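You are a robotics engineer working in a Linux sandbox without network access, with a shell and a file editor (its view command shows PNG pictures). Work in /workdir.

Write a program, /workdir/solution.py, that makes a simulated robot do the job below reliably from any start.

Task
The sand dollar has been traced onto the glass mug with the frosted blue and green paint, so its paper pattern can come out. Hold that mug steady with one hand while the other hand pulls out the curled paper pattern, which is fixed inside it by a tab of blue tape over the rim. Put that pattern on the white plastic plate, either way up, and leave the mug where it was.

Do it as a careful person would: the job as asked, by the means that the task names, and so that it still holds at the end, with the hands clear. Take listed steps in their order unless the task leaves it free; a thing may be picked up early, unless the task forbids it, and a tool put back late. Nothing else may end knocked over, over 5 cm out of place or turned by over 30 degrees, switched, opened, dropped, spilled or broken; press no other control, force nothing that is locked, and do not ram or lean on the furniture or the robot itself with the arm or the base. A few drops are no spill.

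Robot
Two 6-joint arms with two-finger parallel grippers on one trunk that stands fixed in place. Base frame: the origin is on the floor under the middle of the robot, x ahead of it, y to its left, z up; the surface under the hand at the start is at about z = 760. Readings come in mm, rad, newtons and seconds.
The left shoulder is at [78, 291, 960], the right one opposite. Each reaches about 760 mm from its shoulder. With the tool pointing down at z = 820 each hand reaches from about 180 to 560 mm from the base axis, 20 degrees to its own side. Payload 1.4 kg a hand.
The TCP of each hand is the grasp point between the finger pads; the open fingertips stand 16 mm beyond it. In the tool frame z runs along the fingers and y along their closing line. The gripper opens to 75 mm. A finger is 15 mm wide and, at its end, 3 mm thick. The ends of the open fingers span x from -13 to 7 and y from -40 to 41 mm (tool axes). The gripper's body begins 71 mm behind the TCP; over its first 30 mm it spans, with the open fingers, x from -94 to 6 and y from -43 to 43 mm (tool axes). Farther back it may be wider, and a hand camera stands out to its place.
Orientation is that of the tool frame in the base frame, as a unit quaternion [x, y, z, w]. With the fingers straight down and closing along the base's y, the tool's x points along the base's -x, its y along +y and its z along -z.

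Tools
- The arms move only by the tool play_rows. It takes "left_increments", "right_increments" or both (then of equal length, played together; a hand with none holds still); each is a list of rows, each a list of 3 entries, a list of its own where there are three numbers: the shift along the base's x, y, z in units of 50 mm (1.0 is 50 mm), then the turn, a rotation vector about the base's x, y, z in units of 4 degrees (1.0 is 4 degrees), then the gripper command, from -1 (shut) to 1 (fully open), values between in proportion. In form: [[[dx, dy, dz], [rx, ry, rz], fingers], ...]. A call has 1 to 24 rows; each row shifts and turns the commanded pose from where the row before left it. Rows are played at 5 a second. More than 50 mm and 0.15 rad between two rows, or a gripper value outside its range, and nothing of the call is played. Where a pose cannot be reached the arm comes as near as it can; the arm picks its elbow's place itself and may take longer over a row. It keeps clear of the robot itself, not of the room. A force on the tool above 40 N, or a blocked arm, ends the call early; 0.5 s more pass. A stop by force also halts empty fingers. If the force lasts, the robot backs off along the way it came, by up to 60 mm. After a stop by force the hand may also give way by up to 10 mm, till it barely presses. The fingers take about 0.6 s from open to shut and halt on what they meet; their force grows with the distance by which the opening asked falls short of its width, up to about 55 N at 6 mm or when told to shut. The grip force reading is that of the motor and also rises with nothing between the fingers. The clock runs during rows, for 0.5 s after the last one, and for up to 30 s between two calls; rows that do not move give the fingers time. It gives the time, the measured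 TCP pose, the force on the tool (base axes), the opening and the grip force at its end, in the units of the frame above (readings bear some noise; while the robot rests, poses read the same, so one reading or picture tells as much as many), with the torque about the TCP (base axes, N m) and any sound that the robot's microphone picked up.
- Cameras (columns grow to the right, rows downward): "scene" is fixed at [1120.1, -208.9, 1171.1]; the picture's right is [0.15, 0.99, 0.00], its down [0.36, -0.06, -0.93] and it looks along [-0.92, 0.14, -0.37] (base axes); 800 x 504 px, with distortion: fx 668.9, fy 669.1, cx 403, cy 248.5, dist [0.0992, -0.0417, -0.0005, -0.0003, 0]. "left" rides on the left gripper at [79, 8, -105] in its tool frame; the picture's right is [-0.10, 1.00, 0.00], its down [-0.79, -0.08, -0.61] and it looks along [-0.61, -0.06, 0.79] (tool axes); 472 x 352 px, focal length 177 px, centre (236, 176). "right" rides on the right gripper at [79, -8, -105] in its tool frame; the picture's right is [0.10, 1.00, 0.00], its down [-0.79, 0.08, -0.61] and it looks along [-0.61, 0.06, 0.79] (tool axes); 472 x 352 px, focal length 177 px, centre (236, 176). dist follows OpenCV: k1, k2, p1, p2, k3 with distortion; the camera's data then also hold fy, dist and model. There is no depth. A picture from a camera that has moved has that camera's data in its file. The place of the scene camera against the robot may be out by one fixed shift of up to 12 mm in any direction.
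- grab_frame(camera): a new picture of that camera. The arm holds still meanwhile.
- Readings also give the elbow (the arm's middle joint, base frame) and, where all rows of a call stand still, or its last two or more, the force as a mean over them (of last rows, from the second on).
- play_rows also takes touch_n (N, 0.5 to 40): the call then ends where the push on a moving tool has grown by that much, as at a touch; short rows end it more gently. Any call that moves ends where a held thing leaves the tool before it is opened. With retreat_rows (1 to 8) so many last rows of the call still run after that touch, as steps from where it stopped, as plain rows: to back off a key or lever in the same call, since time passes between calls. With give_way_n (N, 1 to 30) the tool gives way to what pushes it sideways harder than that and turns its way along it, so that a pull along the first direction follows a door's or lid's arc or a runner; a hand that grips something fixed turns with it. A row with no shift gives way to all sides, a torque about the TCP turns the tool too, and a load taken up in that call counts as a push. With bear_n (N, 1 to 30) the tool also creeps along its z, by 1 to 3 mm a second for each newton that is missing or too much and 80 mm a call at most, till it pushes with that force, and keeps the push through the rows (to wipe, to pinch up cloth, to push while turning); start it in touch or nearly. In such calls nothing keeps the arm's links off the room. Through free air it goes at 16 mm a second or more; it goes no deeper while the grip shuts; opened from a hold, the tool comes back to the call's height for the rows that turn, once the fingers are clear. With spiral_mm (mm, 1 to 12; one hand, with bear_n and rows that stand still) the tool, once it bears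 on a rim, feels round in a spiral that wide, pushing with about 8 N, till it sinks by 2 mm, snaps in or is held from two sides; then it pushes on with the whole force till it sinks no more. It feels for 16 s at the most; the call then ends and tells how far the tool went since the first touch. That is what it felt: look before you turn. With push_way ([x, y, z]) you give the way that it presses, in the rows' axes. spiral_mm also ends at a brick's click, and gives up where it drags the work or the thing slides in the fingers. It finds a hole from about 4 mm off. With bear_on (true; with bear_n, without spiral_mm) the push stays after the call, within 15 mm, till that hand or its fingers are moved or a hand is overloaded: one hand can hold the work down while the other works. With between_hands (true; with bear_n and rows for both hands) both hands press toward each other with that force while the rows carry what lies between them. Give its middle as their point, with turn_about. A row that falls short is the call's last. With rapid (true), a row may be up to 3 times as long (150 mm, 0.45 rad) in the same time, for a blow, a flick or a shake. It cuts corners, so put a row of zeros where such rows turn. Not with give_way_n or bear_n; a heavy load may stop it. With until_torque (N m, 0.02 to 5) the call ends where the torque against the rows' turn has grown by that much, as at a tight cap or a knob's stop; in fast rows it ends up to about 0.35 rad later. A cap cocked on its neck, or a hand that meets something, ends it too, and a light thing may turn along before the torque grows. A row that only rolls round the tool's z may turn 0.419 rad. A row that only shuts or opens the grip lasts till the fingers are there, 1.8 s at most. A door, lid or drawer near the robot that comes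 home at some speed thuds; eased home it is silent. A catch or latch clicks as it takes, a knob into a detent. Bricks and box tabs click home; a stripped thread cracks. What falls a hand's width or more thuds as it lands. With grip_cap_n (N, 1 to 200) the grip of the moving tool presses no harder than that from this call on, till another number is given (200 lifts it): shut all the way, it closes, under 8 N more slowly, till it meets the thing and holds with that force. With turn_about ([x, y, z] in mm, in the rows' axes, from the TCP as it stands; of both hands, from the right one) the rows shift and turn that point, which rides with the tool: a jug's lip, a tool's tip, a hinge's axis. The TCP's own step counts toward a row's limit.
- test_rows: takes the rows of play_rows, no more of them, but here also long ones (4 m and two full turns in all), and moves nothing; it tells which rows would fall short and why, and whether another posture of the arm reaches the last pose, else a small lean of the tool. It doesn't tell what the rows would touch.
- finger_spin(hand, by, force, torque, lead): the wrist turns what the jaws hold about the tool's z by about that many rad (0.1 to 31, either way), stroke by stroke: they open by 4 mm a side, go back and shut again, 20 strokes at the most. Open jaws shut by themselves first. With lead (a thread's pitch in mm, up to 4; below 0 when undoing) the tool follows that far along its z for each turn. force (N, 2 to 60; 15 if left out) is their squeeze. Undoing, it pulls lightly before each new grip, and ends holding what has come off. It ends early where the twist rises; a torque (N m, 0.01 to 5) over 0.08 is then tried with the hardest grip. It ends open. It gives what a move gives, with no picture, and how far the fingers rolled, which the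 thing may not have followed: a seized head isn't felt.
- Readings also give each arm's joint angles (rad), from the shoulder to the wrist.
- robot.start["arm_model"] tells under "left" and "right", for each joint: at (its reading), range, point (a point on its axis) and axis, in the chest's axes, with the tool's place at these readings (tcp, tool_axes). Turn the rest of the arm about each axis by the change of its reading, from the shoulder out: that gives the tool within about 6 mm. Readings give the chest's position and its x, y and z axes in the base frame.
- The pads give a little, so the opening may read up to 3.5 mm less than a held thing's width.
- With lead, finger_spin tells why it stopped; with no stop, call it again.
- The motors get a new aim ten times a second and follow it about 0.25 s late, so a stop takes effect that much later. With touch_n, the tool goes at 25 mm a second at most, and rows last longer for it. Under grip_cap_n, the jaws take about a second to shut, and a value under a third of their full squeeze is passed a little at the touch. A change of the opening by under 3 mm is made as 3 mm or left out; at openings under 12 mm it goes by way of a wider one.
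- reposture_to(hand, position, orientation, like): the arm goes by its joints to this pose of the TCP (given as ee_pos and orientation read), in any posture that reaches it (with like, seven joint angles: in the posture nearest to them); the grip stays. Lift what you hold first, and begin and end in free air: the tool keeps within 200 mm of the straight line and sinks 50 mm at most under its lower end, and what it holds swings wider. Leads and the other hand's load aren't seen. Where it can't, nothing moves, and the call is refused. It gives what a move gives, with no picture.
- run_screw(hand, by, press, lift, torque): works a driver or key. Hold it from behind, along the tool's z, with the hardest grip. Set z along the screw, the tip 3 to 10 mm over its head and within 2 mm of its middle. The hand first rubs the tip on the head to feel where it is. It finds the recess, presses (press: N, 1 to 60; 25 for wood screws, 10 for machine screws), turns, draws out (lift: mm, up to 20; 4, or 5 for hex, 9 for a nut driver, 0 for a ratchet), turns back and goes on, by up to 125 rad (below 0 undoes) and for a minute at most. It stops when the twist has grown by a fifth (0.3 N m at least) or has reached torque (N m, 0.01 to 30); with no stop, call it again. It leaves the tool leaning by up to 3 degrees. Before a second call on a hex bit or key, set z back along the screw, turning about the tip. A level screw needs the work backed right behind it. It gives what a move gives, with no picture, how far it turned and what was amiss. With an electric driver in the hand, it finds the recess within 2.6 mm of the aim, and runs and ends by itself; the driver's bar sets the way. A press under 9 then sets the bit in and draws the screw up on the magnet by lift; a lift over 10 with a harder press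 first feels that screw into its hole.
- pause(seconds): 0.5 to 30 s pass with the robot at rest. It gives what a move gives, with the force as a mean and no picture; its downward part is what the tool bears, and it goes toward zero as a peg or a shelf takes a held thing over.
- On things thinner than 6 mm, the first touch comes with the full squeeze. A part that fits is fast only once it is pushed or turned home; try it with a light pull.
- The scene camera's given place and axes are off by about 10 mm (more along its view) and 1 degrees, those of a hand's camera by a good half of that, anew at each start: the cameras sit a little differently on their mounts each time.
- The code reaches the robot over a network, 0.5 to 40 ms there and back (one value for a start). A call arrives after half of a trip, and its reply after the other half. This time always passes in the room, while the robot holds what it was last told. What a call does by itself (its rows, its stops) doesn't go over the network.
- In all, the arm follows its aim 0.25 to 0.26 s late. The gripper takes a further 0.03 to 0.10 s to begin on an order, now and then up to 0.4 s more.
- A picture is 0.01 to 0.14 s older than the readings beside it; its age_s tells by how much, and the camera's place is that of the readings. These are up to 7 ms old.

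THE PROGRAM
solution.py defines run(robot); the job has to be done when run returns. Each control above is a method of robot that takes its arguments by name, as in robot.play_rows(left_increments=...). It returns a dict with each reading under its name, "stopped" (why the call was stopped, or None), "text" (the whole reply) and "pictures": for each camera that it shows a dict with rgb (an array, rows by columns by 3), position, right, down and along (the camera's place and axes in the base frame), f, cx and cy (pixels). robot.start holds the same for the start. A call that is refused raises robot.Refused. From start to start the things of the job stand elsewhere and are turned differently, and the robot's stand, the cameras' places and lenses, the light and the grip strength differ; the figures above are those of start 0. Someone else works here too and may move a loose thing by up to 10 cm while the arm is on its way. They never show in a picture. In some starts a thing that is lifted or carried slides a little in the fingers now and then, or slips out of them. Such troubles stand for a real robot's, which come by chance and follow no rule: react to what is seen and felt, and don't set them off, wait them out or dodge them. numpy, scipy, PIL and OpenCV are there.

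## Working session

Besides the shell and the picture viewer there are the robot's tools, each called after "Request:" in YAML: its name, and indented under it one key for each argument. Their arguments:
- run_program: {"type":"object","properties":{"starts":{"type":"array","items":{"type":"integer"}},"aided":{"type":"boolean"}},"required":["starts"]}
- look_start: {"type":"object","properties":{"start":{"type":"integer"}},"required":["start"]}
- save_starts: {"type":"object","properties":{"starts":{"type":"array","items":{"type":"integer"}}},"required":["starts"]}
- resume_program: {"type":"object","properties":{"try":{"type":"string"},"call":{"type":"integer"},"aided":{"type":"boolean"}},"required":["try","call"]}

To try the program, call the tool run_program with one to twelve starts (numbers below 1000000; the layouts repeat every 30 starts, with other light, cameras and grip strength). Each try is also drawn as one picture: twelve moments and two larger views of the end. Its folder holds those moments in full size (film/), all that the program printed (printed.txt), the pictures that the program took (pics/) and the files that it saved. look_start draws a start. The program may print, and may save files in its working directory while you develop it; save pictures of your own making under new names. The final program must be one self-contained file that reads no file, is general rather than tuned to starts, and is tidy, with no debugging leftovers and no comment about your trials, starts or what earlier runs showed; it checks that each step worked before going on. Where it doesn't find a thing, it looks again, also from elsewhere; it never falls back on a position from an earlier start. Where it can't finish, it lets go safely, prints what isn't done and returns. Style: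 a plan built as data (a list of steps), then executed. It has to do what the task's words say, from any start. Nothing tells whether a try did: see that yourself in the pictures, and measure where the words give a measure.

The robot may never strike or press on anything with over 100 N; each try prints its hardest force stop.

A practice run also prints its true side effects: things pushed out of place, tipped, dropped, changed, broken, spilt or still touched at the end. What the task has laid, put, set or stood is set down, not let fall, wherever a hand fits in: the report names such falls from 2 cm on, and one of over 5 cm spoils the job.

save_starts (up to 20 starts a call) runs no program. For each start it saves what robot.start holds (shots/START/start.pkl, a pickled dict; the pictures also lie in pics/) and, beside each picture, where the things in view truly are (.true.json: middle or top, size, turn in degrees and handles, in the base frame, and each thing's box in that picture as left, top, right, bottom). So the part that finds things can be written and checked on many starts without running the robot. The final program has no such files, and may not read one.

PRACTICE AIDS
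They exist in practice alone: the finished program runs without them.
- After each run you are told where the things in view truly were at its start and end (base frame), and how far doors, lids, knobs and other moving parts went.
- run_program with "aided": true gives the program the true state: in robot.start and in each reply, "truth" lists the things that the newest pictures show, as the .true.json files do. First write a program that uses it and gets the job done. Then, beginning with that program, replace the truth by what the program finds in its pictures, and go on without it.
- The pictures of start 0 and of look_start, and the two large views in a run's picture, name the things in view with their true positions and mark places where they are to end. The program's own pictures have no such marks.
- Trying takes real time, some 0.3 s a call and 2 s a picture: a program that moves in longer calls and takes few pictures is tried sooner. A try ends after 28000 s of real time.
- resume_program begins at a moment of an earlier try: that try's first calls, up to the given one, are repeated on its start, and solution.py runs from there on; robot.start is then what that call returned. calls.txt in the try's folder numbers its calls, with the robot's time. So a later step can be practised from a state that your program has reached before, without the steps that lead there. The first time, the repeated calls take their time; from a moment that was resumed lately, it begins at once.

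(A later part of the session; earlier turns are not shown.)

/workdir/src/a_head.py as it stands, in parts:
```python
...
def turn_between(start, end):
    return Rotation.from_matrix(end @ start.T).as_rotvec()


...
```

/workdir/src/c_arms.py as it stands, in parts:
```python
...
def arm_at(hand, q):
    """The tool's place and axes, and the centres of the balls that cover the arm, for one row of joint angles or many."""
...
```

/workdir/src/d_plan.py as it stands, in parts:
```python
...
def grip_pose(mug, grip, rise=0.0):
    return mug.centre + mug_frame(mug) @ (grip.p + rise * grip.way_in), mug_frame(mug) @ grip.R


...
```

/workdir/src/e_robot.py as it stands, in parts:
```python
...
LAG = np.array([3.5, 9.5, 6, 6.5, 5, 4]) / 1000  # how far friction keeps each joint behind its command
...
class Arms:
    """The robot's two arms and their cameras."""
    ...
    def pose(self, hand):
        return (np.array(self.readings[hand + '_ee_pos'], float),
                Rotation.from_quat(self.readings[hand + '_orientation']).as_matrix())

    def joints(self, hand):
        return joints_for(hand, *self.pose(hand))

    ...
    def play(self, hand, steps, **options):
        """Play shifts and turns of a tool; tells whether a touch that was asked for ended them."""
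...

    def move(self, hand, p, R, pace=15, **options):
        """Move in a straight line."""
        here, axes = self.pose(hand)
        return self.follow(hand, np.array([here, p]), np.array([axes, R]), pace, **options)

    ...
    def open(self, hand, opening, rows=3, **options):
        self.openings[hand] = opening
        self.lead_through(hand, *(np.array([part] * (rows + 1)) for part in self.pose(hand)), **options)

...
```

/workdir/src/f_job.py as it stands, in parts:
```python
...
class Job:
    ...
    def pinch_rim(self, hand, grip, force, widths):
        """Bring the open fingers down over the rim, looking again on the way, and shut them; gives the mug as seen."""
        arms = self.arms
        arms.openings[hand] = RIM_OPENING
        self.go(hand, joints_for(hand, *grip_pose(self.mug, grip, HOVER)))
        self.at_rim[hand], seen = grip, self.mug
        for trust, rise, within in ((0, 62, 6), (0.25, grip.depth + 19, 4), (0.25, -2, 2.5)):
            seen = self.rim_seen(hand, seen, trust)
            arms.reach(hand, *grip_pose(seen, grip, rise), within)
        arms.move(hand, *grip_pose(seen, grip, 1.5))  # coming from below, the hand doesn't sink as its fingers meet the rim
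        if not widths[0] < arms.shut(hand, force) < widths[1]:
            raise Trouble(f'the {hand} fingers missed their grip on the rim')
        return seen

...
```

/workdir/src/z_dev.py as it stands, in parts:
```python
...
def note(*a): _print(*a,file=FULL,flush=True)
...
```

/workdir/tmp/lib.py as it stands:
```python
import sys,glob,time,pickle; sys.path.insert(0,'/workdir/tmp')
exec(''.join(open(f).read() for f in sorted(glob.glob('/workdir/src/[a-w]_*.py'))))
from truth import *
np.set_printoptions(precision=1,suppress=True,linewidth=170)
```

```bash
cd /workdir; cat src/b_vision.py
```

```text
# ------------------------------------------------------------------ seeing

# A finger's outline as its camera sees it, in the tool frame, with y counted from the pad.
FINGER_OUTER = np.array([[6, 2.59, 14], [6, 3.17, 11], [6, 3.88, 7], [6, 4.61, 3], [6, 5.33, -1], [6, 6.22, -6],
                         [6, 7.53, -12], [6, 10.83, -20], [6, 14.21, -28], [6, 17.6, -36], [6, 20.98, -44]])
FINGER_INNER = np.array([[-4.84, 0, 15], [-8.13, 0, 12], [-11.65, 0, 8], [-16.01, 0, 3], [-21.12, 0.19, -3],
                         [-27.0, 0.5, -10], [-33.68, 0.88, -18], [-40.49, 1.28, -26]])
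FINGER_TIP = np.array([[5.5, 1.5, 16], [4, 2, 8]])

Ring = namedtuple('Ring', 'centre normal support')
Mug = namedtuple('Mug', 'centre normal tab')
Lying = namedtuple('Lying', 'disc tab')


def nominal_mount(hand):
    """The hand camera's place and axes in the tool frame, as built."""
    s = SIDE[hand]
    axes = np.array([[-0.0975 * s, 0.9952, 0], [-0.7868, -0.0769 * s, -0.6123], [-0.6094, -0.06 * s, 0.7906]]).T
    return np.array([79.0, 8 * s, -105.0]), Rotation.from_matrix(axes).as_matrix()


def sample(image, uv, order=1):
    return map_coordinates(image, [uv[..., 1], uv[..., 0]], order=order, mode='nearest')


def blur(image, sigma):
    return cv2.GaussianBlur(image, (0, 0), sigma)


class View:
    """A hand camera's picture, with the camera's place and axes (columns: right, down, along) in some frame."""

    def __init__(self, picture, place, axes):
        self.rgb = picture['rgb'].astype(np.float32)
        self.grey = self.rgb.mean(2)
        self.place, self.axes = place, axes
        self.f, self.middle = picture['f'], np.array([picture['cx'], picture['cy']]) - 0.5
        self.free = np.ones(self.grey.shape, np.float32)
        red, green, blue = cv2.split(blur(self.rgb, 0.6))
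        self.blue = (((blue - red) / (blue + red + 12) > 0.24) & (blue > 1.18 * green + 2)).astype(np.float32)

    def project(self, points, shift=0.0, tilt=np.eye(3)):
        seen = (points - self.place - shift) @ tilt @ self.axes
        return seen[..., :2] / np.maximum(seen[..., 2:], 1.0) * self.f + self.middle

    def on_plane(self, uv, point, normal=UP):
        xy = (uv - self.middle) / self.f
        rays = np.concatenate([xy, np.ones_like(xy[..., :1])], -1) @ self.axes.T
        return self.place + rays * (((point - self.place) @ normal) / (rays @ normal))[..., None]

    def shows(self, uv):
        return map_coordinates(self.free, [uv[..., 1], uv[..., 0]], order=0, cval=0.0) > 0.5

    def scale_at(self, point):
        return self.f / np.linalg.norm(point - self.place)

    def dark_lines(self, scale):
        """How much darker than its surroundings each pixel of a line as thin as the rim is."""
        smooth, size = blur(self.grey, 0.7), int(6 * scale) * 2 + 3
        ground = cv2.morphologyEx(smooth, cv2.MORPH_CLOSE, cv2.getStructuringElement(cv2.MORPH_ELLIPSE, (size, size)))
        return (ground - smooth) / (ground + 25)

    def plan_view(self, image, low, high, z, step):
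        """An image redrawn from above on a level plane: the grid's places, its values, and where they are seen."""
        x, y = np.meshgrid(np.arange(low[0], high[0], step), np.arange(low[1], high[1], step))
        places = np.stack([x, y, np.full_like(x, z)], -1)
        uv = self.project(places)
        return places, sample(image, uv), self.shows(uv).astype(np.float32)


def on_finger(points, side, width):
    return (points + [0, width / 2, 0]) * [1, side, 1]


def calibrate_mount(view, width):
    """The camera's true place and axes in the tool frame, from the fingers' outline, and the share of it that fits."""
    edges = [on_finger(part, side, width) for side in (-1, 1) for part in (FINGER_OUTER, FINGER_INNER)]
    tips = [on_finger(FINGER_TIP, side, width) for side in (-1, 1)]
    points = np.vstack(edges + [tip[:1] for tip in tips])
    outward = [unit(np.gradient(view.project(edge), axis=0))[:, ::-1] * [way, -way] for edge, way in zip(edges, (-1, 1, 1, -1))]
    outward = np.vstack(outward + [unit(-np.diff(view.project(tip), axis=0)) for tip in tips])
    level = np.log(blur(view.grey, 1.2) + 20)
    steps = np.arange(-18, 18.1, 1.3)
    shifts = np.stack(np.meshgrid(steps, steps, steps), -1).reshape(-1, 1, 3)
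    uv = view.project(points, shifts)
    contrast = np.minimum(sample(level, uv + 2 * outward) - sample(level, uv - 1.5 * outward), 0.8).mean(1)
    x = np.r_[shifts[contrast.argmax(), 0], 0, 0, 0]
    spread = np.array([5, 5, 6, 0.005, 0.005, 0.005])
    for reach in (3.5, 2.5, 2.0):
        lines = view.project(points, x[:3], turn(x[3:]))[:, None] + np.arange(-reach, reach, 0.1)[:, None] * outward[:, None]
        slope = np.gradient(sample(blur(view.grey, 0.6), lines, 3), 0.1, axis=1)
        found, strong = lines[np.arange(len(lines)), slope.argmax(1)], slope.max(1) > 8
        fit = least_squares(
            lambda v: np.r_[dot(view.project(points, v[:3], turn(v[3:])) - found, outward) * strong / 0.25, v / spread],
            x, loss='cauchy', f_scale=1.5, x_scale=spread)
        x = fit.x
    return view.place + x[:3], turn(x[3:]) @ view.axes, np.mean(strong & (np.abs(fit.fun[:len(points)]) < 2.5))


def clear_of_hand(view, width):
    """Where the hand's own fingers and body leave the picture free; the view is given in the tool frame."""
    covered = np.zeros(view.grey.shape, np.uint8)
    finger = np.vstack([FINGER_TIP[:1], FINGER_OUTER, [[6, 27, -70], [6, 0, -70], [-94, 0, -64]], FINGER_INNER[::-1]])
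    for side in (-1, 1):
        cv2.fillPoly(covered, [np.round(view.project(on_finger(finger, side, width))).astype(np.int32)], 1)
    half = max(width / 2 + 28, 45)
    body = np.array([[x, y, z] for x in (-94, 6) for y in (-half, half) for z in (-62, -130)], float)
    cv2.fillConvexPoly(covered, cv2.convexHull(np.round(view.project(body)).astype(np.int32)), 1)
    return 1.0 - cv2.dilate(covered, np.ones((5, 5), np.uint8)).astype(np.float32)


def ring_votes(places, seen, evidence, radii, step, most):
    """The likeliest middles (place, radius, score) of level rings, given the evidence for a ring's piece by direction."""
    angles = np.arange(40) * 2 * math.pi / 40
    pieces = [(evidence(math.cos(a), math.sin(a)) * seen).astype(np.float32) for a in angles]
    scores = np.zeros((len(radii),) + seen.shape, np.float32)
    for score, radius in zip(scores, radii):
        for angle, piece in zip(angles, pieces):
            move = np.array([[1, 0, -radius / step * math.cos(angle)], [0, 1, -radius / step * math.sin(angle)]])
            score += cv2.warpAffine(piece, move, seen.shape[::-1]) / len(angles)
    best, found = scores.max(0), []
    for _ in range(most):
        row, column = np.unravel_index(best.argmax(), best.shape)
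        found.append((places[row, column], radii[scores[:, row, column].argmax()], float(best[row, column])))
        cv2.circle(best, (int(column), int(row)), int(14 / step), -1.0, -1)
    return found


def fit_ring(view, centre, radius, normal, evidence, floor, reaches, slack, noise):
    """Fit a ring of known size to the strongest evidence along lines across it."""
    scale = max(view.scale_at(centre), 0.8)
    near_tape = cv2.dilate(view.blue, np.ones((5, 5), np.uint8))
    x = np.r_[centre, 0, 0]

    def drawn(v):
        return view.project(circle(v[:3], radius, turn([v[3], v[4], 0]) @ normal, 120))

    for reach in reaches:
        uv = drawn(x)
        across = unit(np.roll(uv, -1, 0) - np.roll(uv, 1, 0))[:, ::-1] * [1, -1]
        across *= np.sign(dot(across, uv - uv.mean(0)))[:, None]
        s = np.arange(-reach, reach, 0.1) * scale
        strength = evidence(uv[:, None] + s[:, None] * across[:, None], 0.1 * scale)
        best, peak = strength.argmax(1), strength.max(1)
        weight = np.maximum(strength - 0.6 * peak[:, None], 0) * (np.abs(s - s[best, None]) < 2.5 * scale)
        found = uv + across * (dot(weight, s) / (weight.sum(1) + 1e-9))[:, None]
        use = (peak > floor) & (best > 0) & (best < len(s) - 1) & view.shows(found) & (sample(near_tape, found) < 0.1)
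        fit = least_squares(lambda v: np.r_[dot(drawn(v) - found, across) * use / noise, v[3:] / slack, (v[:3] - centre) / 40],
                            x, loss='cauchy', f_scale=4 if reach > 4.5 else 1.5, x_scale=[1, 1, 1, 0.02, 0.02])
        x = fit.x
    return Ring(x[:3], turn([x[3], x[4], 0]) @ normal, float(np.mean(use & (np.abs(fit.fun[:120]) < 2.5))))


def fit_rim(view, centre, normal=UP, slack=0.06):
    scale = view.scale_at(centre)
    dark = blur(view.dark_lines(scale), max(0.5, 0.5 * scale))
    return fit_ring(view, centre, RIM_R, normal, lambda lines, _: sample(dark, lines, 3), 0.08, (6, 4, 3, 2.5), slack, 0.3)


def line_finder(level, sigma, full):
    """A function that tells how clearly each pixel lies on a dark line across a direction, given by cosine and sine."""
    gy, gx = np.gradient(blur(level, sigma))
    (gxy, gxx), gyy = np.gradient(gx), np.gradient(gy, axis=0)

    def dark_line(c, s):
        across = gxx * c * c + 2 * gxy * c * s + gyy * s * s
        return np.clip((across - np.abs(gxx + gyy - across)) * sigma ** 2 - 0.4 * sigma * np.abs(gx * c + gy * s), 0, full) / full

    return dark_line


def rim_near(view, pivot, mug, trust):
    """The rim that fits best near where it's expected, given that the hand's reading is off by a tilt about a pivot.

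    A rim farther than some millimetres from there has to fit better by the trust in that expectation."""
    scale = view.scale_at(mug.centre)
    dark_line = line_finder(np.log(blur(view.grey, 0.5) + 20), max(0.8, 0.8 * scale), 0.04)
    grow = np.ones((2 * round(1.2 * scale) + 1,) * 2, np.uint8)
    lines = np.array([cv2.dilate((dark_line(math.cos(a), math.sin(a)) * view.free).astype(np.float32), grow)
                      for a in np.arange(8) * math.pi / 8])
    tape = blur(view.blue, 2 * scale)

    def expected(normal):
        return pivot + tilt_to(normal) @ tilt_to(mug.normal).T @ (mug.centre - pivot)

    def likelihood(centre, normal):
        off, tab = centre - expected(normal), centre + tilt_to(normal) @ (TAB_R * bearing(mug.tab) - 3 * UP)
        surprise = dot(off, off) / 4000 + trust * np.minimum(dot(centre - mug.centre, centre - mug.centre) / 120, 1)
        return 0.12 * sample(tape, view.project(tab)) - surprise - 4 * np.sum((normal - mug.normal) ** 2)

    steps = np.arange(-18, 19, 3.0)
    shifts = np.stack(np.meshgrid(steps, steps, steps), -1).reshape(-1, 3)
    guesses = []
    for tilt in itertools.product(np.radians([-6, -3, 0, 3, 6]), repeat=2):
        normal = turn([*tilt, 0]) @ mug.normal
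        centres = expected(normal) + shifts
        uv = view.project(centres[:, None] + circle(np.zeros(3), RIM_R, normal, 48))
        along = np.gradient(uv[len(uv) // 2], axis=0)
        way = np.round(np.arctan2(along[:, 0], -along[:, 1]) * 8 / math.pi).astype(int) % 8
        column, row = np.clip(np.round(uv), 0, np.subtract(view.grey.shape[::-1], 1)).astype(int).transpose(2, 0, 1)
        score = lines[way, row, column].mean(1) + likelihood(centres, normal)
        guesses += [(score[k], centres[k], normal) for k in np.argsort(-score)[:2]]
    rings = [fit_rim(view, centre, normal, 0.04) for _, centre, normal in sorted(guesses, key=lambda guess: -guess[0])[:14]]
    return max(rings, key=lambda ring: ring.support + likelihood(ring.centre[None], ring.normal)[0])


def rims_in(view, low, high):
    """The rings of the mug's size and height that a picture shows within a rectangle of the table, the best first."""
    level = np.log(blur(view.grey, 0.5) + 20)
    places, flat, seen = view.plan_view(level, np.subtract(low, 70), np.add(high, 70), RIM_Z, 2.0)
    rings = []
    for place, radius, _ in ring_votes(places, seen, line_finder(flat, 1.3, 0.025), np.arange(46, 65, 2.0), 2.0, 4):
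        ring = fit_rim(view, view.place + (place - view.place) * RIM_R / radius)
        if ring.support > 0.25 and ring.normal[2] > math.cos(0.2):
            rings.append(ring)
    return sorted(rings, key=lambda ring: -ring.support)


def tab_on(view, ring):
    """The bearing of the tab of blue tape on a rim, or None; a tab that has come unstuck hangs a little lower."""
    count = 720
    tape = blur(view.blue, 0.8) * view.free

    def tape_at(radius, height):
        return sample(tape, view.project(circle(ring.centre + height * ring.normal, radius, ring.normal, count)))

    beside = (tape_at(70, 10) + tape_at(45, 16)) / 2
    tabs = []
    for doubt, cover in ((0, tape_at(55.5, 1.5) > 0.3), (1.2, tape_at(54.5, -2.5) > 0.3)):
        first = int(np.argmin(cover))
        change = np.diff(np.r_[np.roll(cover, -first), False].astype(int))
        for a, b in zip(np.nonzero(change > 0)[0] + 1 + first, np.nonzero(change < 0)[0] + 1 + first):
            length = (b - a) * 2 * math.pi / count * TAB_R
            if 18 < length < 46:
                misfit = doubt + abs(length - 28) / 10 + beside[np.arange(a, b) % count].mean() * 3
                tabs.append((misfit, (a + b - 1) * math.pi / count))
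    return min(tabs)[1] if tabs else None


def coolness(view):
    """How much bluer than the table each pixel is; the white plate is a little so, in light and shade alike.

    Pixels that are too bright to have a tint get that of their neighbours."""
    level = np.log(view.rgb + 10)
    sound = (view.rgb.max(2) < 252).astype(np.float32)
    tint = (level[..., 2] - level[..., :2].mean(2)) * sound
    tint = (blur(tint, 1.0) + 0.05 * blur(tint, 6)) / (blur(sound, 1.0) + 0.05 * blur(sound, 6) + 1e-6)
    return np.clip(tint - np.median(tint[view.free * sound > 0]), -0.05, 0.08)


def fit_plate(view, centre, normal=UP, slack=0.06):
    cool = blur(coolness(view), 0.8)
    return fit_ring(view, centre, PLATE_R, normal, lambda lines, step: -np.gradient(sample(cool, lines, 3), step, axis=1),
                    0.004, (8, 5, 3, 3), slack, 0.5)


def plates_in(view, low, high):
    """The discs of the plate's size that a picture shows within a rectangle of the table, the best first."""
    places, flat, seen = view.plan_view(coolness(view), np.subtract(low, 130), np.add(high, 130), PLATE_RIM_Z, 3.0)
    gy, gx = np.gradient(blur(flat, 1.5))

    def cool_inside(c, s):
        return np.clip(-(gx * c + gy * s) - np.abs(gy * c - gx * s), 0, 0.005) / 0.005

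    rings = []
    for place, radius, _ in ring_votes(places, seen, cool_inside, np.arange(86, 128, 3.0), 3.0, 2):
        lean = 0.09 * unit((place - view.place) * [1, 1, 0])
        for normal in (UP, unit(UP + lean), unit(UP - lean)):
            ring = fit_plate(view, view.place + (place - view.place) * PLATE_R / radius, normal)
            astray = np.abs(ring.centre[:2] - np.clip(ring.centre[:2], low, high)).max()
            if ring.support > 0.35 and ring.normal[2] > math.cos(0.2) and astray < 50:
                rings.append(ring)
    return sorted(rings, key=lambda ring: -ring.support)


def tape_near(view, place):
    """The middle of the blue tape that lies near a place and at its height, or None."""
    places, blue, seen = view.plan_view(view.blue, place[:2] - 30, place[:2] + 30, place[2], 1.0)
    tape = (blue * seen > 0.5) & (np.linalg.norm(places - place, axis=-1) < 30)
    return places[tape].mean(0) if tape.sum() > 150 else None


def patterns_in(view, low, high):
    """The places within a rectangle of the table where a black disc lies with a blue tab beside it."""
    step = 1.5
    places, grey, seen = view.plan_view(view.grey, np.subtract(low, 60), np.add(high, 60), LYING_Z, step)
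    blue = (sample(view.blue, view.project(places)) > 0.5) & (seen > 0)
    ground = cv2.morphologyEx(blur(grey, 2), cv2.MORPH_CLOSE, np.ones((51, 51), np.uint8))
    dark = (grey < 0.55 * ground) & (seen > 0) & (cv2.dilate(blue.astype(np.uint8), np.ones((5, 5), np.uint8)) == 0)

    def patches(mask, least, most):
        brush = cv2.getStructuringElement(cv2.MORPH_ELLIPSE, (7, 7))
        mask = cv2.morphologyEx(cv2.morphologyEx(mask.astype(np.uint8), cv2.MORPH_CLOSE, brush), cv2.MORPH_OPEN, brush)
        count, labels, stats, _ = cv2.connectedComponentsWithStats(mask)
        return [places[labels == k].mean(0) for k in range(1, count) if least < stats[k, cv2.CC_STAT_AREA] * step ** 2 < most]

    pairs = [Lying(disc, tab) for disc in patches(dark, 750, 2800) for tab in patches(blue, 220, 1500)]
    return sorted((pair for pair in pairs if 26 < apart(*pair) < 58), key=lambda pair: abs(apart(*pair) - 41))
```

```bash
cd /workdir; cat src/c_arms.py src/z_dev.py; cat tmp/shuts.py; ls runs | tail -30
```

```text
# ------------------------------------------------------------------ the arms' geometry

UPPER_ARM, FOREARM, FOREARM_SKEW = 264.0, math.hypot(245, 60), math.atan2(60, 245)
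WRIST_LINK, TOOL_LENGTH, TOOL_OFFSET = 74.0, 166.3, 44.0
JOINT_LOW = np.array([-1.9, -0.9, 0.45, -1.45, -1.40, -1.97])
JOINT_HIGH = np.array([1.9, 1.9, 2.75, 1.44, 1.40, 1.97])
PARKED = {hand: np.array([0.6 * s, 0.05, 1.5, 1.35, 0.0, 0.0]) for hand, s in SIDE.items()}

# Balls (x, y, z, radius in the tool frame) that cover fingers, gripper, wrist and camera.
HAND_BALLS = np.array(
    [[x, s * y, z, r] for s in (-1, 1) for x, y, z, r in (
        (0, 14, 9, 8), (-7, 15, -10, 13), (-6, 21, -36, 15), (-30, 19, -34, 15),
        (-10, 27, -66, 20), (-44, 27, -66, 20), (-78, 27, -66, 20))]
    + [[-44, 0, z, 33] for z in (-100, -135, -170)]
    + [[-84, 0, -95, 20], [0, 0, -72, 14], [10, 0, -117, 11], [45, 0, -117, 11], [88, 0, -115, 23]], float)
BALL_RADII = np.r_[HAND_BALLS[:, 3], 42, 38, 48, 60, 40, 36, 36, 36, 36]


def base_of(hand):
    return np.array([60.0, 300.0 * SIDE[hand], 960.0])


def joints_for(hand, p, R):
    """Joint angles (base yaw, shoulder, elbow, wrist pitch, wrist yaw, roll) for one tool pose or many."""
    wrist = p - TOOL_OFFSET * R[..., 0] - TOOL_LENGTH * R[..., 2] - base_of(hand)
    yaw = np.arctan2(wrist[..., 1], wrist[..., 0])
    out = np.stack([np.cos(yaw), np.sin(yaw), 0 * yaw], -1)
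    z = R[..., 2]
    pitch = np.arctan2(dot(z, out), z[..., 2]) % (2 * math.pi)
    swing = np.arcsin(np.clip(dot(z, np.cross(UP, out)), -1, 1))
    rest = np.cos(pitch)[..., None] * out - np.sin(pitch)[..., None] * UP
    roll = np.arctan2(dot(np.cross(rest, R[..., 0]), z), dot(rest, R[..., 0]))
    r = dot(wrist, out) - WRIST_LINK * np.sin(pitch) - 20
    h = wrist[..., 2] - WRIST_LINK * np.cos(pitch)
    bend = np.arccos(np.clip((r * r + h * h - UPPER_ARM ** 2 - FOREARM ** 2) / (2 * UPPER_ARM * FOREARM), -1, 1))
    shoulder = np.arctan2(r, h) - np.arctan2(FOREARM * np.sin(bend), UPPER_ARM + FOREARM * np.cos(bend))
    elbow = bend + FOREARM_SKEW
    return np.stack([yaw, shoulder, elbow, pitch - shoulder - elbow, swing, roll], -1)


def joint_room(q):
    """How far the nearest joint stays from the limit that the plans keep to."""
    return np.minimum(q - JOINT_LOW, JOINT_HIGH - q).min(-1)


def spare_reach(q):
    """How much farther the elbow can still stretch the arm."""
    return UPPER_ARM + FOREARM - np.sqrt(UPPER_ARM ** 2 + FOREARM ** 2 + 2 * UPPER_ARM * FOREARM * np.cos(q[..., 2] - FOREARM_SKEW))


def arm_at(hand, q):
    """The tool's place and axes, and the centres of the balls that cover the arm, for one row of joint angles or many."""
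    yaw, shoulder, elbow, wrist_pitch, swing, roll = (q[..., k, None] for k in range(6))
    out = np.concatenate([np.cos(yaw), np.sin(yaw), 0 * yaw], -1)

    def pitched(angle):
        return np.sin(angle) * out + np.cos(angle) * UP

    pitch = shoulder + elbow + wrist_pitch
    at_shoulder = base_of(hand) + 20 * out
    at_elbow = at_shoulder + UPPER_ARM * pitched(shoulder)
    at_pitch = at_elbow + FOREARM * pitched(shoulder + elbow - FOREARM_SKEW)
    at_wrist = at_pitch + WRIST_LINK * pitched(pitch)
    rest = pitched(pitch + math.pi / 2)
    z = np.cos(swing) * pitched(pitch) + np.sin(swing) * np.cross(UP, out)
    x = np.cos(roll) * rest + np.sin(roll) * np.cross(z, rest)
    R = np.stack([x, np.cross(z, x), z], -1)
    p = at_wrist + TOOL_OFFSET * x + TOOL_LENGTH * z
    heel = at_elbow + 60 * pitched(shoulder + elbow - math.pi / 2)
    links = [at_wrist - 55 * rest, (at_wrist + at_pitch) / 2, at_pitch, at_elbow, (at_shoulder + at_elbow) / 2]
    links += [heel + t * (at_pitch - heel) for t in (0.2, 0.4, 0.6, 0.8)]
    hand_balls = p[..., None, :] + HAND_BALLS[:, :3] @ np.swapaxes(R, -1, -2)
    return p, R, np.concatenate([hand_balls, np.stack(links, -2)], -2)


def loaded_arm(hand, q, load):
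    """The centres and radii of the balls that cover an arm and its load, given as points in the tool frame."""
    p, R, balls = arm_at(hand, q)
    centres = np.concatenate([balls, p[..., None, :] + load @ np.swapaxes(R, -1, -2)], -2)
    return centres, np.r_[BALL_RADII, np.full(len(load), 8)]


def arm_gap(a, b, a_radii=BALL_RADII, b_radii=BALL_RADII):
    """The least gap between two sets of balls."""
    squares = dot(a, a)[..., :, None] + dot(b, b)[..., None, :] - 2 * a @ np.swapaxes(b, -1, -2)
    return (np.sqrt(np.maximum(squares, 0)) - a_radii[:, None] - b_radii).min((-1, -2))


def drum_gap(balls, centre, radius, top, radii=BALL_RADII):
    """The least gap between balls and an upright drum that stands on the table."""
    aside = np.linalg.norm(balls[..., :2] - centre[:2], axis=-1) - radius
    above = balls[..., 2] - top
    outside = np.hypot(np.maximum(aside, 0), np.maximum(above, 0)) + np.minimum(np.maximum(aside, above), 0)
    return (outside - radii).min(-1)


def mug_gap(balls, mug, radii=BALL_RADII):
    handle = mug.centre + 76 * bearing(mug.tab + HANDLE_FROM_TAB)
    return np.minimum(drum_gap(balls, mug.centre, 60, RIM_Z + 5, radii), drum_gap(balls, handle, 22, RIM_Z - 7, radii))


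def plate_gap(balls, floor):
    """The least gap between an arm's balls and the plate's floor and brim."""
    aside = np.maximum(np.abs(np.linalg.norm(balls[..., :2] - floor[:2], axis=-1) - PLATE_R + 13) - 13, 0)
    brim = np.hypot(aside, np.maximum(balls[..., 2] - PLATE_RIM_Z - 2, 0))
    return (np.minimum(brim, balls[..., 2] - floor[2]) - BALL_RADII).min(-1)


def table_gap(balls, radii=BALL_RADII):
    return (balls[..., 2] - radii).min(-1) - TABLE_Z


def trunk_gap(balls):
    """The least gap between the balls of hand and wrist and the bench that carries the arms."""
    count = len(HAND_BALLS) + 3
    beyond = np.maximum(np.abs(balls[..., :count, :] - [30, 0, 750]) - [125, 390, 250], 0)
    return (np.linalg.norm(beyond, axis=-1) - BALL_RADII[:count]).min(-1)


def find_route(hand, start, goal, gaps, margins, widening):
    """The corners of a short way through joint space along which each of the gaps keeps its margin, or None.

    Where an end lies closer to something than its margin, the gap has to widen from there by so many mm a rad."""
    ends = np.array([start, goal])
    at_ends = gaps(ends) - 3

    def allowed(q):
        needs = (at_ends + widening * np.abs(q[:, None] - ends).max(-1, keepdims=True)).min(1)
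        return (gaps(q) >= np.minimum(needs, margins)).all(1)

    def clear(a, b):
        return allowed(np.linspace(a, b, 4 + int(np.abs(b - a).max() / 0.04))).all()

    if clear(start, goal):
        return ends
    random = np.random.default_rng(0)
    scatter = random.normal(size=(500, 6)) * random.uniform(0.05, 0.6, (500, 1))
    vias = [start + random.uniform(0, 1, (500, 1)) * (goal - start) + scatter]
    for p, R in zip(*arm_at(hand, ends)[:2]):
        vias.append(joints_for(hand, p + random.normal(size=(120, 3)) * 90, np.array([R] * 120)))
    vias = np.clip(np.concatenate(vias), JOINT_LOW, JOINT_HIGH)
    vias = vias[allowed(vias)]
    from_start, to_goal = [], []
    for via in vias[np.argsort(np.linalg.norm(vias[:, None] - ends, axis=-1).sum(1))]:
        first, second = clear(start, via), clear(via, goal)
        if first and second:
            return np.array([start, via, goal])
        from_start += [via] * int(first)
        to_goal += [via] * int(second)
    pairs = ((a, b) for a in from_start[::len(from_start) // 20 + 1] for b in to_goal[::len(to_goal) // 20 + 1])
    return next((np.array([start, a, b, goal]) for a, b in pairs if clear(a, b)), None)


# ---- development hooks
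import pickle, os
np.set_printoptions(precision=1,suppress=True,linewidth=190)
LOG=[]; _run=run; FULL=open('full.txt','w') if __name__!='solution' or not os.path.exists('mk.sh') else open(os.devnull,'w')
_print=print
def print(*a): _print(*a); _print(*a,file=FULL,flush=True)
def note(*a): _print(*a,file=FULL,flush=True)
def _t(arms): return 't%.0f'%arms.readings['time_s']
def _wrap(cls,name,after):
    f=getattr(cls,name)
    def g(self,*a,**k):
        r=f(self,*a,**k); after(self,r,*a,**k); return r
    setattr(cls,name,g)
_wrap(Arms,'view',lambda s,v,h:LOG.append((h,v.rgb.astype(np.uint8),v.f,v.middle,v.place,v.axes,v.free.astype(bool),s.pose(h),s.readings['time_s'])))
_wrap(Arms,'shut',lambda s,w,h,f:note('   ',_t(s),'shut',h,w,s.readings[h+'_grip_force'],s.pose(h)[0]))
_wrap(Arms,'move',lambda s,r,h,p,R,*a,**k:note('          ',_t(s),'move',h,p,'miss',s.pose(h)[0]-p,np.degrees(turn_between(R,s.pose(h)[1])),'q',np.round(s.joints(h)*100).astype(int),s.readings[h+'_force']))
_wrap(Job,'mug_seen',lambda s,r,h,v,sup:note('   ',_t(s.arms),'mug',h,r and (r[0].centre[:2],round(math.degrees(r[0].tab)),r[1])))
_wrap(Job,'plate_seen',lambda s,r,h,v:note('   ',_t(s.arms),'plate',h,r))
_play=Arms.play
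def _p(self,hand,steps,**o):
    try: return _play(self,hand,steps,**o)
    finally:
        x=[l[:90] for l in self.readings.get('text','').split('\n') if l and not l.startswith(('left','right','chest','time','truth','stops so'))]
        if x or 'touch_n' in o: note('   ',_t(self),hand,self.pose(hand)[0],self.readings[hand+'_force'],self.width(hand),x)
Arms.play=_p
_fp=fit_plate
def fit_plate(view,centre,normal=UP,slack=0.06):
    r=_fp(view,centre,normal,slack)
    if slack<0.05: note('       fit_plate',r.centre-centre,np.degrees(r.normal[:2]),'sup %.2f h %.0f'%(r.support,(view.place-r.centre)@r.normal))
    return r
_rn=rim_near
def rim_near(view,pivot,mug,trust):
    r=_rn(view,pivot,mug,trust); t=tab_on(view,r); note('       rim #%d'%(len(LOG)-1),r.centre-mug.centre,np.degrees(r.normal[:2]),'sup %.2f h %.0f'%(r.support,(view.place-r.centre)@r.normal),t and round(math.degrees(wrapped(t-mug.tab)))); return r
_pi=patterns_in
def patterns_in(view,low,high):
    r=_pi(view,low,high); note('       patterns #%d'%(len(LOG)-1),r); return r
def _d(g): return (round(math.degrees(math.atan2(g.p[1],g.p[0]))%360),round(math.degrees(math.asin(-g.R[2,0]))))
def _step(st):
    def act(job):
        note(_t(job.arms),st.name)
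        try: st.action(job)
        except Trouble: raise
        except Exception:
            import traceback; print(traceback.format_exc()); raise
        if st.action is Job.fetch_mug and job.roles: print('roles',job.roles.puller,'%.1f'%job.roles.cost,_d(job.roles.pinch),_d(job.roles.hold),job.roles.pull[-1,1],'fetched' if job.home else '')
    return st._replace(action=act)
PLAN=[g._replace(steps=[_step(s) for s in g.steps]) for g in PLAN]; BACK_OFF=[_step(s) for s in BACK_OFF]
CALLS=[]
class Spy:
    def __init__(s,robot):
        s.r=robot; s.start=robot.start; s.Refused=robot.Refused; CALLS.append((None,{k:v for k,v in robot.start.items() if k!='pictures'}))
    def grab_frame(s,**k): return s.r.grab_frame(**k)
    def play_rows(s,**k):
        r=s.r.play_rows(**k); CALLS.append((k,{a:v for a,v in r.items() if a!='pictures'})); return r
def run(robot):
    try: _run(Spy(robot))
    finally: pickle.dump(LOG,open('log.pkl','wb')); pickle.dump(CALLS,open('calls.pkl','wb'))
_wrap(Arms,'by_joints',lambda s,r,h,c,pace:note('          ',_t(s),'joints',h,len(c),'at',s.pose(h)[0],'miss',s.pose(h)[0]-arm_at(h,c[-1])[0]))
_fr=find_route
def find_route(h,a,b,g,m,w):
    import time; t=time.process_time(); r=_fr(h,a,b,g,m,w)
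    if r is None or len(r)>2: note('           route',w,None if r is None else len(r),g(a),g(b),'%.1fs'%(time.process_time()-t))
    return r
from lib import *
import os,sys
rows=[]
for run in sorted(sum((glob.glob('/workdir/runs/%s_start*'%p) for p in sys.argv[1:]),[])):
    if not os.path.exists(run+'/calls.pkl'): continue
    C=pickle.load(open(run+'/calls.pkl','rb'))
    for i,(k,r) in enumerate(C):
        if k and 'grip_cap_n' in k:
            h='left' if 'left_increments' in k else 'right'; o='right' if h=='left' else 'left'
            if r[o+'_width']<9 and 14>r[h+'_width']>6 and C[i-1][1][h+'_width']>20:
                P=lambda r,h:np.array(r[h+'_ee_pos']); R=Rotation.from_quat(r[h+'_orientation']).as_matrix()
                out=R[:,1]*np.sign(R[:,1]@(P(r,h)-P(r,o))); R0=Rotation.from_quat(C[i-1][1][h+'_orientation']).as_matrix()
                rot=np.degrees(turn_between(R0,R))
                d=P(r,h)-P(C[i-1][1],h); popat=next((n for n in range(5) if 'pop' in C[i+n][1]['text']),9)
                rows.append((d@out,d[2],(P(r,o)-P(C[i-1][1],o))@out,rot[2],r[h+'_width'],r[h+'_grip_force'],popat,min(c[1][h+'_force'][2] for c in C[i+1:i+3]),P(C[i+1][1],h)[2]-P(r,h)[2],C[i+3][1][h+'_width'],h[0]+run[-13:]))
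for r in sorted(rows): print('out %5.1f dz %4.1f holder %4.1f yaw %4.1f w %4.1f F %4.1f pop %d Fz %5.1f rise %2.0f w %.1f %s'%r)
print(np.mean([r[0] for r in rows]),np.std([r[0] for r in rows]))
037_start7
038_start7
039_start21
040_start7
041_start7
042_start3003
042_start3025
042_start4118
042_start4119
042_start4123
042_start4124
042_start4125
042_start4135
042_start4137
042_start5228
042_start5247
042_start7
043_start7
044_start3003
044_start4137
044_start5247
044_start6007
044_start6013
044_start6025
044_start6030
044_start6038
044_start6044
044_start6049
044_start6053
044_start6058
```

```bash
cd /workdir/tmp; python shuts.py 042; echo; python shuts.py 044; echo; python shuts.py 031 032 | tail -40
```

```text
out  -2.4 dz -1.3 holder  0.1 yaw  0.3 w 10.8 F  8.0 pop 0 Fz  -1.8 rise 17 w 10.5 l042_start4119
out  -2.4 dz -2.5 holder  0.1 yaw  0.2 w  9.6 F 22.3 pop 0 Fz  -2.3 rise 19 w 9.6 l042_start5247
out  -1.8 dz -0.2 holder -0.0 yaw  0.3 w 10.4 F  7.8 pop 0 Fz  -2.6 rise 25 w 10.0 l042_start3003
out  -1.5 dz  0.2 holder -0.1 yaw  0.1 w 10.6 F  6.5 pop 0 Fz  -3.5 rise 17 w 10.6 r042_start4124
out  -0.8 dz -1.4 holder  0.3 yaw  0.0 w 12.2 F  6.5 pop 1 Fz  -3.5 rise 15 w 10.1 l042_start4137
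out  -0.7 dz  0.8 holder  0.1 yaw -0.3 w 10.7 F  8.3 pop 0 Fz  -3.6 rise 17 w 10.4 r042_start5228
out  -0.6 dz  2.6 holder -0.4 yaw -0.2 w  8.4 F 29.2 pop 0 Fz  -2.8 rise 24 w 8.4 l042_start4123
out  -0.2 dz  2.5 holder  0.1 yaw -0.0 w 10.2 F 19.2 pop 0 Fz  -2.9 rise 20 w 10.2 lns/042_start7
out   0.2 dz  0.0 holder -0.1 yaw  0.0 w 11.0 F  5.2 pop 0 Fz  -2.9 rise 25 w 9.5 l042_start4135
out   0.4 dz -1.3 holder -0.1 yaw -0.1 w  9.9 F 23.8 pop 1 Fz  -3.6 rise 20 w 9.6 r042_start4118
out   1.6 dz  0.9 holder -0.3 yaw  0.2 w 10.8 F  6.0 pop 0 Fz  -2.5 rise 17 w 9.8 r042_start4125
out   2.0 dz -3.6 holder -0.1 yaw -0.2 w 11.3 F 10.6 pop 1 Fz  -2.9 rise 26 w 9.3 l042_start3025
-0.5196430922749589 1.352680935180989

out  -5.5 dz  0.1 holder  0.4 yaw  0.3 w 10.4 F 23.2 pop 0 Fz  -2.2 rise 18 w 9.6 l044_start5247
out  -4.3 dz  4.1 holder  0.0 yaw -0.0 w 10.1 F 25.9 pop 0 Fz  -1.9 rise 16 w 9.4 l044_start4137
out  -3.7 dz  1.0 holder -0.1 yaw -0.1 w 10.1 F 19.5 pop 0 Fz  -2.6 rise 16 w 10.1 r044_start6044
out  -3.3 dz  0.4 holder  0.1 yaw  0.6 w  9.6 F 17.8 pop 0 Fz  -3.5 rise 18 w 10.0 l044_start6013
out  -2.8 dz  3.8 holder  0.7 yaw -0.6 w 10.1 F 19.7 pop 0 Fz  -2.8 rise 15 w 10.1 r044_start6038
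out  -2.2 dz  3.6 holder  0.1 yaw  0.3 w 10.7 F  7.5 pop 0 Fz  -2.9 rise 17 w 10.4 r044_start6058
out  -2.0 dz  0.7 holder  0.1 yaw  0.2 w 10.4 F 22.2 pop 0 Fz  -3.5 rise 12 w 9.9 r044_start6030
out  -2.0 dz  1.9 holder  0.2 yaw  0.3 w 11.0 F  5.9 pop 0 Fz  -2.5 rise 15 w 9.6 l044_start6053
out  -1.9 dz -2.7 holder -0.6 yaw  0.4 w 11.0 F  5.5 pop 0 Fz  -2.9 rise 16 w 10.8 l044_start6049
out  -0.9 dz  0.5 holder  0.1 yaw  0.1 w 11.5 F  5.9 pop 0 Fz  -2.8 rise 21 w 9.8 l044_start6025
out  -0.7 dz  1.0 holder  0.0 yaw  0.2 w 10.0 F 17.3 pop 0 Fz  -3.1 rise 18 w 9.6 l044_start3003
out   0.6 dz  2.3 holder -0.0 yaw  0.1 w 10.5 F  7.1 pop 0 Fz  -2.8 rise 18 w 10.2 l044_start6007
-2.3880963449938317 1.5965962866240875

out  -3.6 dz -0.2 holder  1.8 yaw  0.1 w 10.1 F 31.0 pop 0 Fz  -2.5 rise 16 w 9.8 r032_start4125
out  -3.6 dz -0.8 holder  0.2 yaw -0.8 w  9.7 F 32.1 pop 0 Fz  -3.2 rise 17 w 9.7 r031_start5228
out  -3.5 dz -0.2 holder  0.4 yaw  0.6 w 10.7 F 22.8 pop 1 Fz  -2.4 rise 18 w 9.6 l031_start5247
out  -3.5 dz -2.4 holder  0.6 yaw -0.7 w 10.9 F 22.1 pop 0 Fz  -9.4 rise  9 w 9.6 lns/032_start7
out  -3.4 dz -0.3 holder  0.2 yaw  0.3 w 10.0 F 27.2 pop 0 Fz  -1.9 rise 23 w 9.8 l031_start4135
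out  -3.1 dz -1.7 holder  0.1 yaw -0.1 w  9.9 F 24.4 pop 0 Fz  -2.6 rise 17 w 9.9 r031_start5223
out  -2.7 dz  1.2 holder  0.1 yaw  0.3 w 10.3 F 29.1 pop 1 Fz  -2.5 rise 20 w 9.8 l031_start5242
out  -2.5 dz -4.0 holder  0.4 yaw -0.2 w  9.9 F 27.6 pop 0 Fz  -2.7 rise 19 w 9.9 ls/032_start21
out  -2.3 dz  0.8 holder  0.2 yaw  0.7 w 10.3 F 25.0 pop 1 Fz  -3.5 rise 24 w 9.7 l031_start5233
out  -2.2 dz -2.4 holder  0.7 yaw  0.4 w 10.6 F 23.8 pop 1 Fz  -3.1 rise 17 w 9.2 ls/032_start27
out  -2.0 dz -0.4 holder -0.2 yaw  0.2 w  9.7 F 27.1 pop 0 Fz  -3.8 rise 25 w 9.0 ls/032_start13
out  -1.8 dz -1.9 holder  0.5 yaw -0.2 w 10.3 F 27.3 pop 1 Fz  -2.3 rise 20 w 9.7 l031_start5249
out  -1.8 dz -4.6 holder -0.2 yaw  0.0 w 10.4 F 26.0 pop 1 Fz  -1.8 rise 17 w 9.7 ls/032_start10
out  -1.7 dz -1.6 holder  0.2 yaw -0.1 w  9.9 F 27.1 pop 0 Fz  -1.9 rise 17 w 9.9 rns/032_start3
out  -1.5 dz  1.4 holder  0.2 yaw -0.4 w  9.8 F 24.1 pop 0 Fz  -2.6 rise 16 w 9.6 rns/032_start0
out  -1.4 dz  2.5 holder  0.2 yaw -0.3 w  9.4 F 25.6 pop 0 Fz  -1.9 rise 12 w 9.1 r031_start5240
out  -0.2 dz -0.3 holder -0.1 yaw  0.0 w 10.6 F 24.0 pop 1 Fz  -2.7 rise 27 w 9.6 l031_start5245
out  -0.0 dz  0.3 holder -0.1 yaw -0.1 w  9.8 F 32.1 pop 1 Fz  -3.0 rise 14 w 9.6 r031_start4125
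out   0.8 dz -1.7 holder -0.7 yaw  0.5 w 10.6 F 22.2 pop 0 Fz  -7.5 rise  5 w 7.6 l031_start4123
out   4.1 dz -1.4 holder -0.5 yaw -0.3 w 11.2 F 23.0 pop 1 Fz  -2.8 rise 17 w 8.8 r031_start3003
-1.8047672238291206 1.8063074061094266
```

```bash
cd /workdir; cat runs/044_start6030/full.txt | cut -c1-220
```

```text
t0 raise the hands
t0 find the plate
    t0 plate left None
    t0 plate right [ 415.2 -208.6  777. ]
           t7 joints right 2 at [ 409.4 -210.6  950.7] miss [-0.9 -0.4  1.3]
    t7 plate right [ 414.5 -215.8  777. ]
t7 find the mug
    t7 mug left (array([446.4, 107.9]), 154, True)
           t13 joints left 2 at [437.1 109.7 963.2] miss [-0.1 -1.  -0.5]
    t13 mug left (array([455.9, 125. ]), 153, True)
t13 have the mug within reach of both hands
roles right 6.9 (9, 48) (208, -10) 0.0 
t13 hold the mug
           t17 joints right 2 at [ 301.8 -464.9 1044.8] miss [ 1.1 -0.2 -0.1]
           t22 joints left 2 at [508.  127.1 942.5] miss [-2.9  1.6  0.4]
       rim #7 [-5.2 -1.8 -0.6] [2.5 0.3] sup 0.82 h 211 0
           t24 move left [508.2 124.5 911.1] miss [ 0.2 -1.6 -1.6] [-0.2 -0.1 -0.1] q [ -23   77  109  126  -18 -195] [1.6, -1.2, 2.9]
       rim #8 [ 0.5 -1.2  0.8] [2.6 0.4] sup 0.78 h 178 -1
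           t27 move left [507.7 122.5 886.9] miss [ 0.2  0.  -0.3] [ 0.1 -0.2  0.3] q [ -23   78  116  118  -18 -194] [1.4, -0.1, 1.7]
       rim #9 [ 0.8 -0.1 -0.1] [2.3 0.4] sup 0.75 h 154 0
           t30 move left [506.7 122.1 848.1] miss [-1.1  0.6 -2.5] [ 0.   0.3 -0.2] q [ -23   81  127  104  -18 -193] [1.3, 0.0, 1.6]
           t31 move left [506.7 122.1 848.1] miss [-0.4  0.7 -0.6] [-0.   0.2 -0.1] q [ -23   81  127  105  -18 -194] [-5.9, 1.4, -1.7]
           t32 move left [506.9 122.1 851.6] miss [-0.5  0.1 -1.1] [0.2 0.5 0.1] q [ -23   81  125  107  -18 -194] [-4.7, 2.5, -2.2]
    t35 shut left 5.8 27.1 [504.5 122.  853.2]
t35 pull the pattern out
           t40 joints right 2 at [386.9 107.8 944.7] miss [-0.6 -0.7 -3.5]
       rim #10 [ 0.1  6.6 11.3] [-3.7 -0.5] sup 0.60 h 101 0
           t43 move right [388.8 124.9 927.2] miss [ 0.8  0.5 -0.9] [ 0.1  0.2 -0. ] q [ 89  49 164  14  13 -17] [-0.7, -0.9, 1.4]
       rim #11 [ 0.7 -1.   0.5] [-4.  -0.2] sup 0.61 h 76 -2
           t46 move right [397.5 136.2 895.9] miss [-0.   1.6  0.6] [ 0.4 -0.3  0.3] q [ 89  57 164   5  12 -18] [-3.0, -3.6, -0.3]
       rim #12 [-1.3 -0.1  0.1] [-3.8 -0.1] sup 0.52 h 44 -4
           t50 move right [404.5 148.2 864.7] miss [0.2 0.2 2.1] [ 0.  -0.2 -0.2] q [ 90  67 160   0  11 -17] [-4.9, -6.0, 1.6]
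           t51 move right [403.6 146.9 868.2] miss [-0.2 -2.1 -4. ] [-0.3  0.5 -0. ] q [ 89  67 161   1  12 -17] [2.4, 3.1, -1.9]
    t54 right [405.4 144.4 864.9] [1.1, 1.6, -2.3] 10.4 ['heard: pop']
    t54 shut right 10.4 22.2 [405.4 144.4 864.9]
           t55 move right [404.2 144.4 882.9] miss [-1.1 -1.2 -6. ] [-0.6  0.3 -0. ] q [ 89  64 159   5  11 -18] [0.3, -0.4, -3.5]
           t57 move right [405.1 143.4 895.9] miss [-0.5 -1.1  0.7] [-0.2  0.  -0.2] q [ 89  61 157  10  11 -18] [-1.7, -1.8, -2.4]
           t58 move right [406.  142.5 910. ] miss [0.5 0.5 0.4] [-0.1 -0.3  0. ] q [ 89  60 153  15  12 -19] [-0.3, -0.2, -2.2]
           t59 move right [406.  141.5 937.1] miss [0.5 0.2 1.9] [0.3 0.3 0.1] q [ 88  56 147  24  13 -18] [0.2, 1.9, -2.2]
           t61 move right [404.2 141.4 965. ] miss [0.1 0.8 0.1] [0.4 0.1 0.3] q [ 89  54 141  33  13 -18] [0.8, -0.1, -2.0]
    t63 shut right 9.6 32.7 [404.3 142.3 965.5]
           t64 joints right 2 at [404.3 142.1 987.1] miss [0.3 0.2 2.2]
t64 let go of the mug
           t67 move left [507.8 120.8 934.9] miss [ 3.3  4.6 -3.2] [ 0.3 -0.1  0.1] q [ -22   80   94  139  -18 -193] [-5.4, -0.6, -1.6]
t67 lay the pattern on the plate
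           route [ 0 80  0  0] 3 [ 37.7  56.7 154.1 300.4] [252.5 341.  268.2 122.7] 0.1s
           t71 joints left 3 at [ 304.5  467.  1045.3] miss [3.8 2.3 0.4]
           route [ 0 80  0  0] 3 [254.3  49.5 147.5 160.3] [510.1 252.  104.9  64.5] 0.1s
           t77 joints right 3 at [ 372.9 -250.   908.4] miss [-0.1  1.7  3.9]
           t81 move right [ 421.1 -251.1  837.1] miss [-0.4 -0.3 -1. ] [ 0.3  0.2 -0.2] q [-26  41 245 -43  80  80] [-3.7, 0.0, 2.4]
       fit_plate [-3.9  1.3 -5.1] [-3.3  2.1] sup 0.44 h 110
           t82 move right [ 421.2 -251.6  829.3] miss [ 0.2  0.3 -1.1] [ 0.2  0.1 -0.1] q [-26  44 245 -46  80  80] [-1.2, -0.2, 2.4]
           t82 move right [ 421.7 -251.8  822.5] miss [ 1.4 -0.1  0.7] [-0.4 -0.3 -0.2] q [-26  46 245 -49  79  79] [-0.4, -1.5, 3.0]
           t83 move right [ 422.2 -252.   815.7] miss [-0.5 -0.1 -0.8] [-0.1 -0.1  0.2] q [-27  50 245 -51  80  79] [-0.6, 0.3, 2.8]
           t84 move right [ 422.7 -252.2  808.9] miss [0.8 0.8 0.4] [ 0.1 -0.  -0. ] q [-26  53 245 -55  80  80] [-2.7, 0.0, 2.5]
           t85 move right [ 423.2 -252.4  802.1] miss [-0.7  0.8  0.2] [ 0.1  0.3 -0.1] q [-26  55 245 -57  80  80] [-2.5, 0.3, 3.4]
           t89 move right [ 415.5 -261.5  814.2] miss [-0.9  1.2 -3.3] [-0.3  0.3 -0.1] q [-30  50 247 -51  81  76] [1.7, 1.0, -2.5]
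           t90 move right [ 394.8 -280.3  826.1] miss [-1.5  0.4  0.8] [0.  0.1 0.2] q [-39  40 250 -36  87  65] [0.3, 0.6, -2.7]
           t92 move right [ 393.3 -279.9  891.9] miss [-0.2 -1.3  1.7] [ 0.1  0.5 -0.2] q [-39  15 243  -2  87  65] [1.2, 1.1, -3.2]
t92 see that the pattern lies on the plate
           route [ 0 80  0  0] 3 [523.8 333.4 109.   81.6] [478.5 249.6 143.7 157.8] 0.0s
           t95 joints right 3 at [ 417.  -214.6  921. ] miss [-0.8 -0.1  0.3]
       patterns #15 [Lying(disc=array([ 417.8, -213.1,  770. ]), tab=array([ 437.1, -250.1,  770. ]))]
t95 raise the hands
t95 raise the hands
t95 see where the mug stands
           t99 joints left 2 at [ 406.4  153.3 1011.4] miss [ 4.9  2.7 -1.2]
    t99 mug left (array([451. , 120.2]), 153, False)
           t102 joints left 2 at [441.1 121.8 963.2] miss [-0.6 -0.9 -0.5]
    t102 mug left (array([453.1, 120.6]), 153, False)
t102 carry the mug back
t102 raise the hands
t102 park the arms
           t107 joints left 2 at [ 297.7  467.  1045.4] miss [-3.   2.3  0.5]
           t110 joints right 2 at [ 299.1 -466.3 1043.2] miss [-1.6 -1.6 -1.7]
Done.
```

```bash
cd /workdir; cp -r src tmp/src_044; python - <<'E'
import re
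p='src/e_robot.py'; s=open(p).read()
s=s.replace('''    def move(self, hand, p, R, pace=15, **options):''','''    def ease(self, hand):
        """Take the joints' leads back, so that friction holds a hand evenly where it is."""
        q, leads = self.joints(hand), self.leads[hand]
        (p, R, _), (ahead, ahead_axes, _) = arm_at(hand, q), arm_at(hand, q + leads)
        self.leads[hand] = np.zeros(6)
        self.play(hand, [(p - ahead, turn_between(ahead_axes, R))])

    def move(self, hand, p, R, pace=15, **options):''')
open(p,'w').write(s)
p='src/f_job.py'; s=open(p).read()
s=s.replace("(0.25, -2, 2.5)):","(0.25, 0, 2.5)):")
s=s.replace("        arms.move(hand, *grip_pose(seen, grip, 1.5))  # coming from below, the hand doesn't sink as its fingers meet the rim\n","        arms.ease(hand)\n")
open(p,'w').write(s)
p='src/z_dev.py'; s=open(p).read()
s+="""_ease=Arms.ease
def _e(s,h):
    p=s.pose(h)[0]; f=s.readings[h+'_force']; l=s.leads[h]/LAG; _ease(s,h); note('           ease',h,l,s.pose(h)[0]-p,f,s.readings[h+'_force'])
Arms.ease=_e
"""
open(p,'w').write(s)
E
./mk.sh; diff -r src tmp/src_044
```

```text
diff -r src/e_robot.py tmp/src_044/e_robot.py
103,109d102
<     def ease(self, hand):
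<         """Take the joints' leads back, so that friction holds a hand evenly where it is."""
<         q, leads = self.joints(hand), self.leads[hand]
<         (p, R, _), (ahead, ahead_axes, _) = arm_at(hand, q), arm_at(hand, q + leads)
<         self.leads[hand] = np.zeros(6)
<         self.play(hand, [(p - ahead, turn_between(ahead_axes, R))])
< 
diff -r src/f_job.py tmp/src_044/f_job.py
123c123
<         for trust, rise, within in ((0, 62, 6), (0.25, grip.depth + 19, 4), (0.25, 0, 2.5)):
---
>         for trust, rise, within in ((0, 62, 6), (0.25, grip.depth + 19, 4), (0.25, -2, 2.5)):
126c126
<         arms.ease(hand)
---
>         arms.move(hand, *grip_pose(seen, grip, 1.5))  # coming from below, the hand doesn't sink as its fingers meet the rim
diff -r src/z_dev.py tmp/src_044/z_dev.py
66,69d65
< _ease=Arms.ease
< def _e(s,h):
<     p=s.pose(h)[0]; f=s.readings[h+'_force']; l=s.leads[h]/LAG; _ease(s,h); note('           ease',h,l,s.pose(h)[0]-p,f,s.readings[h+'_force'])
< Arms.ease=_e
```

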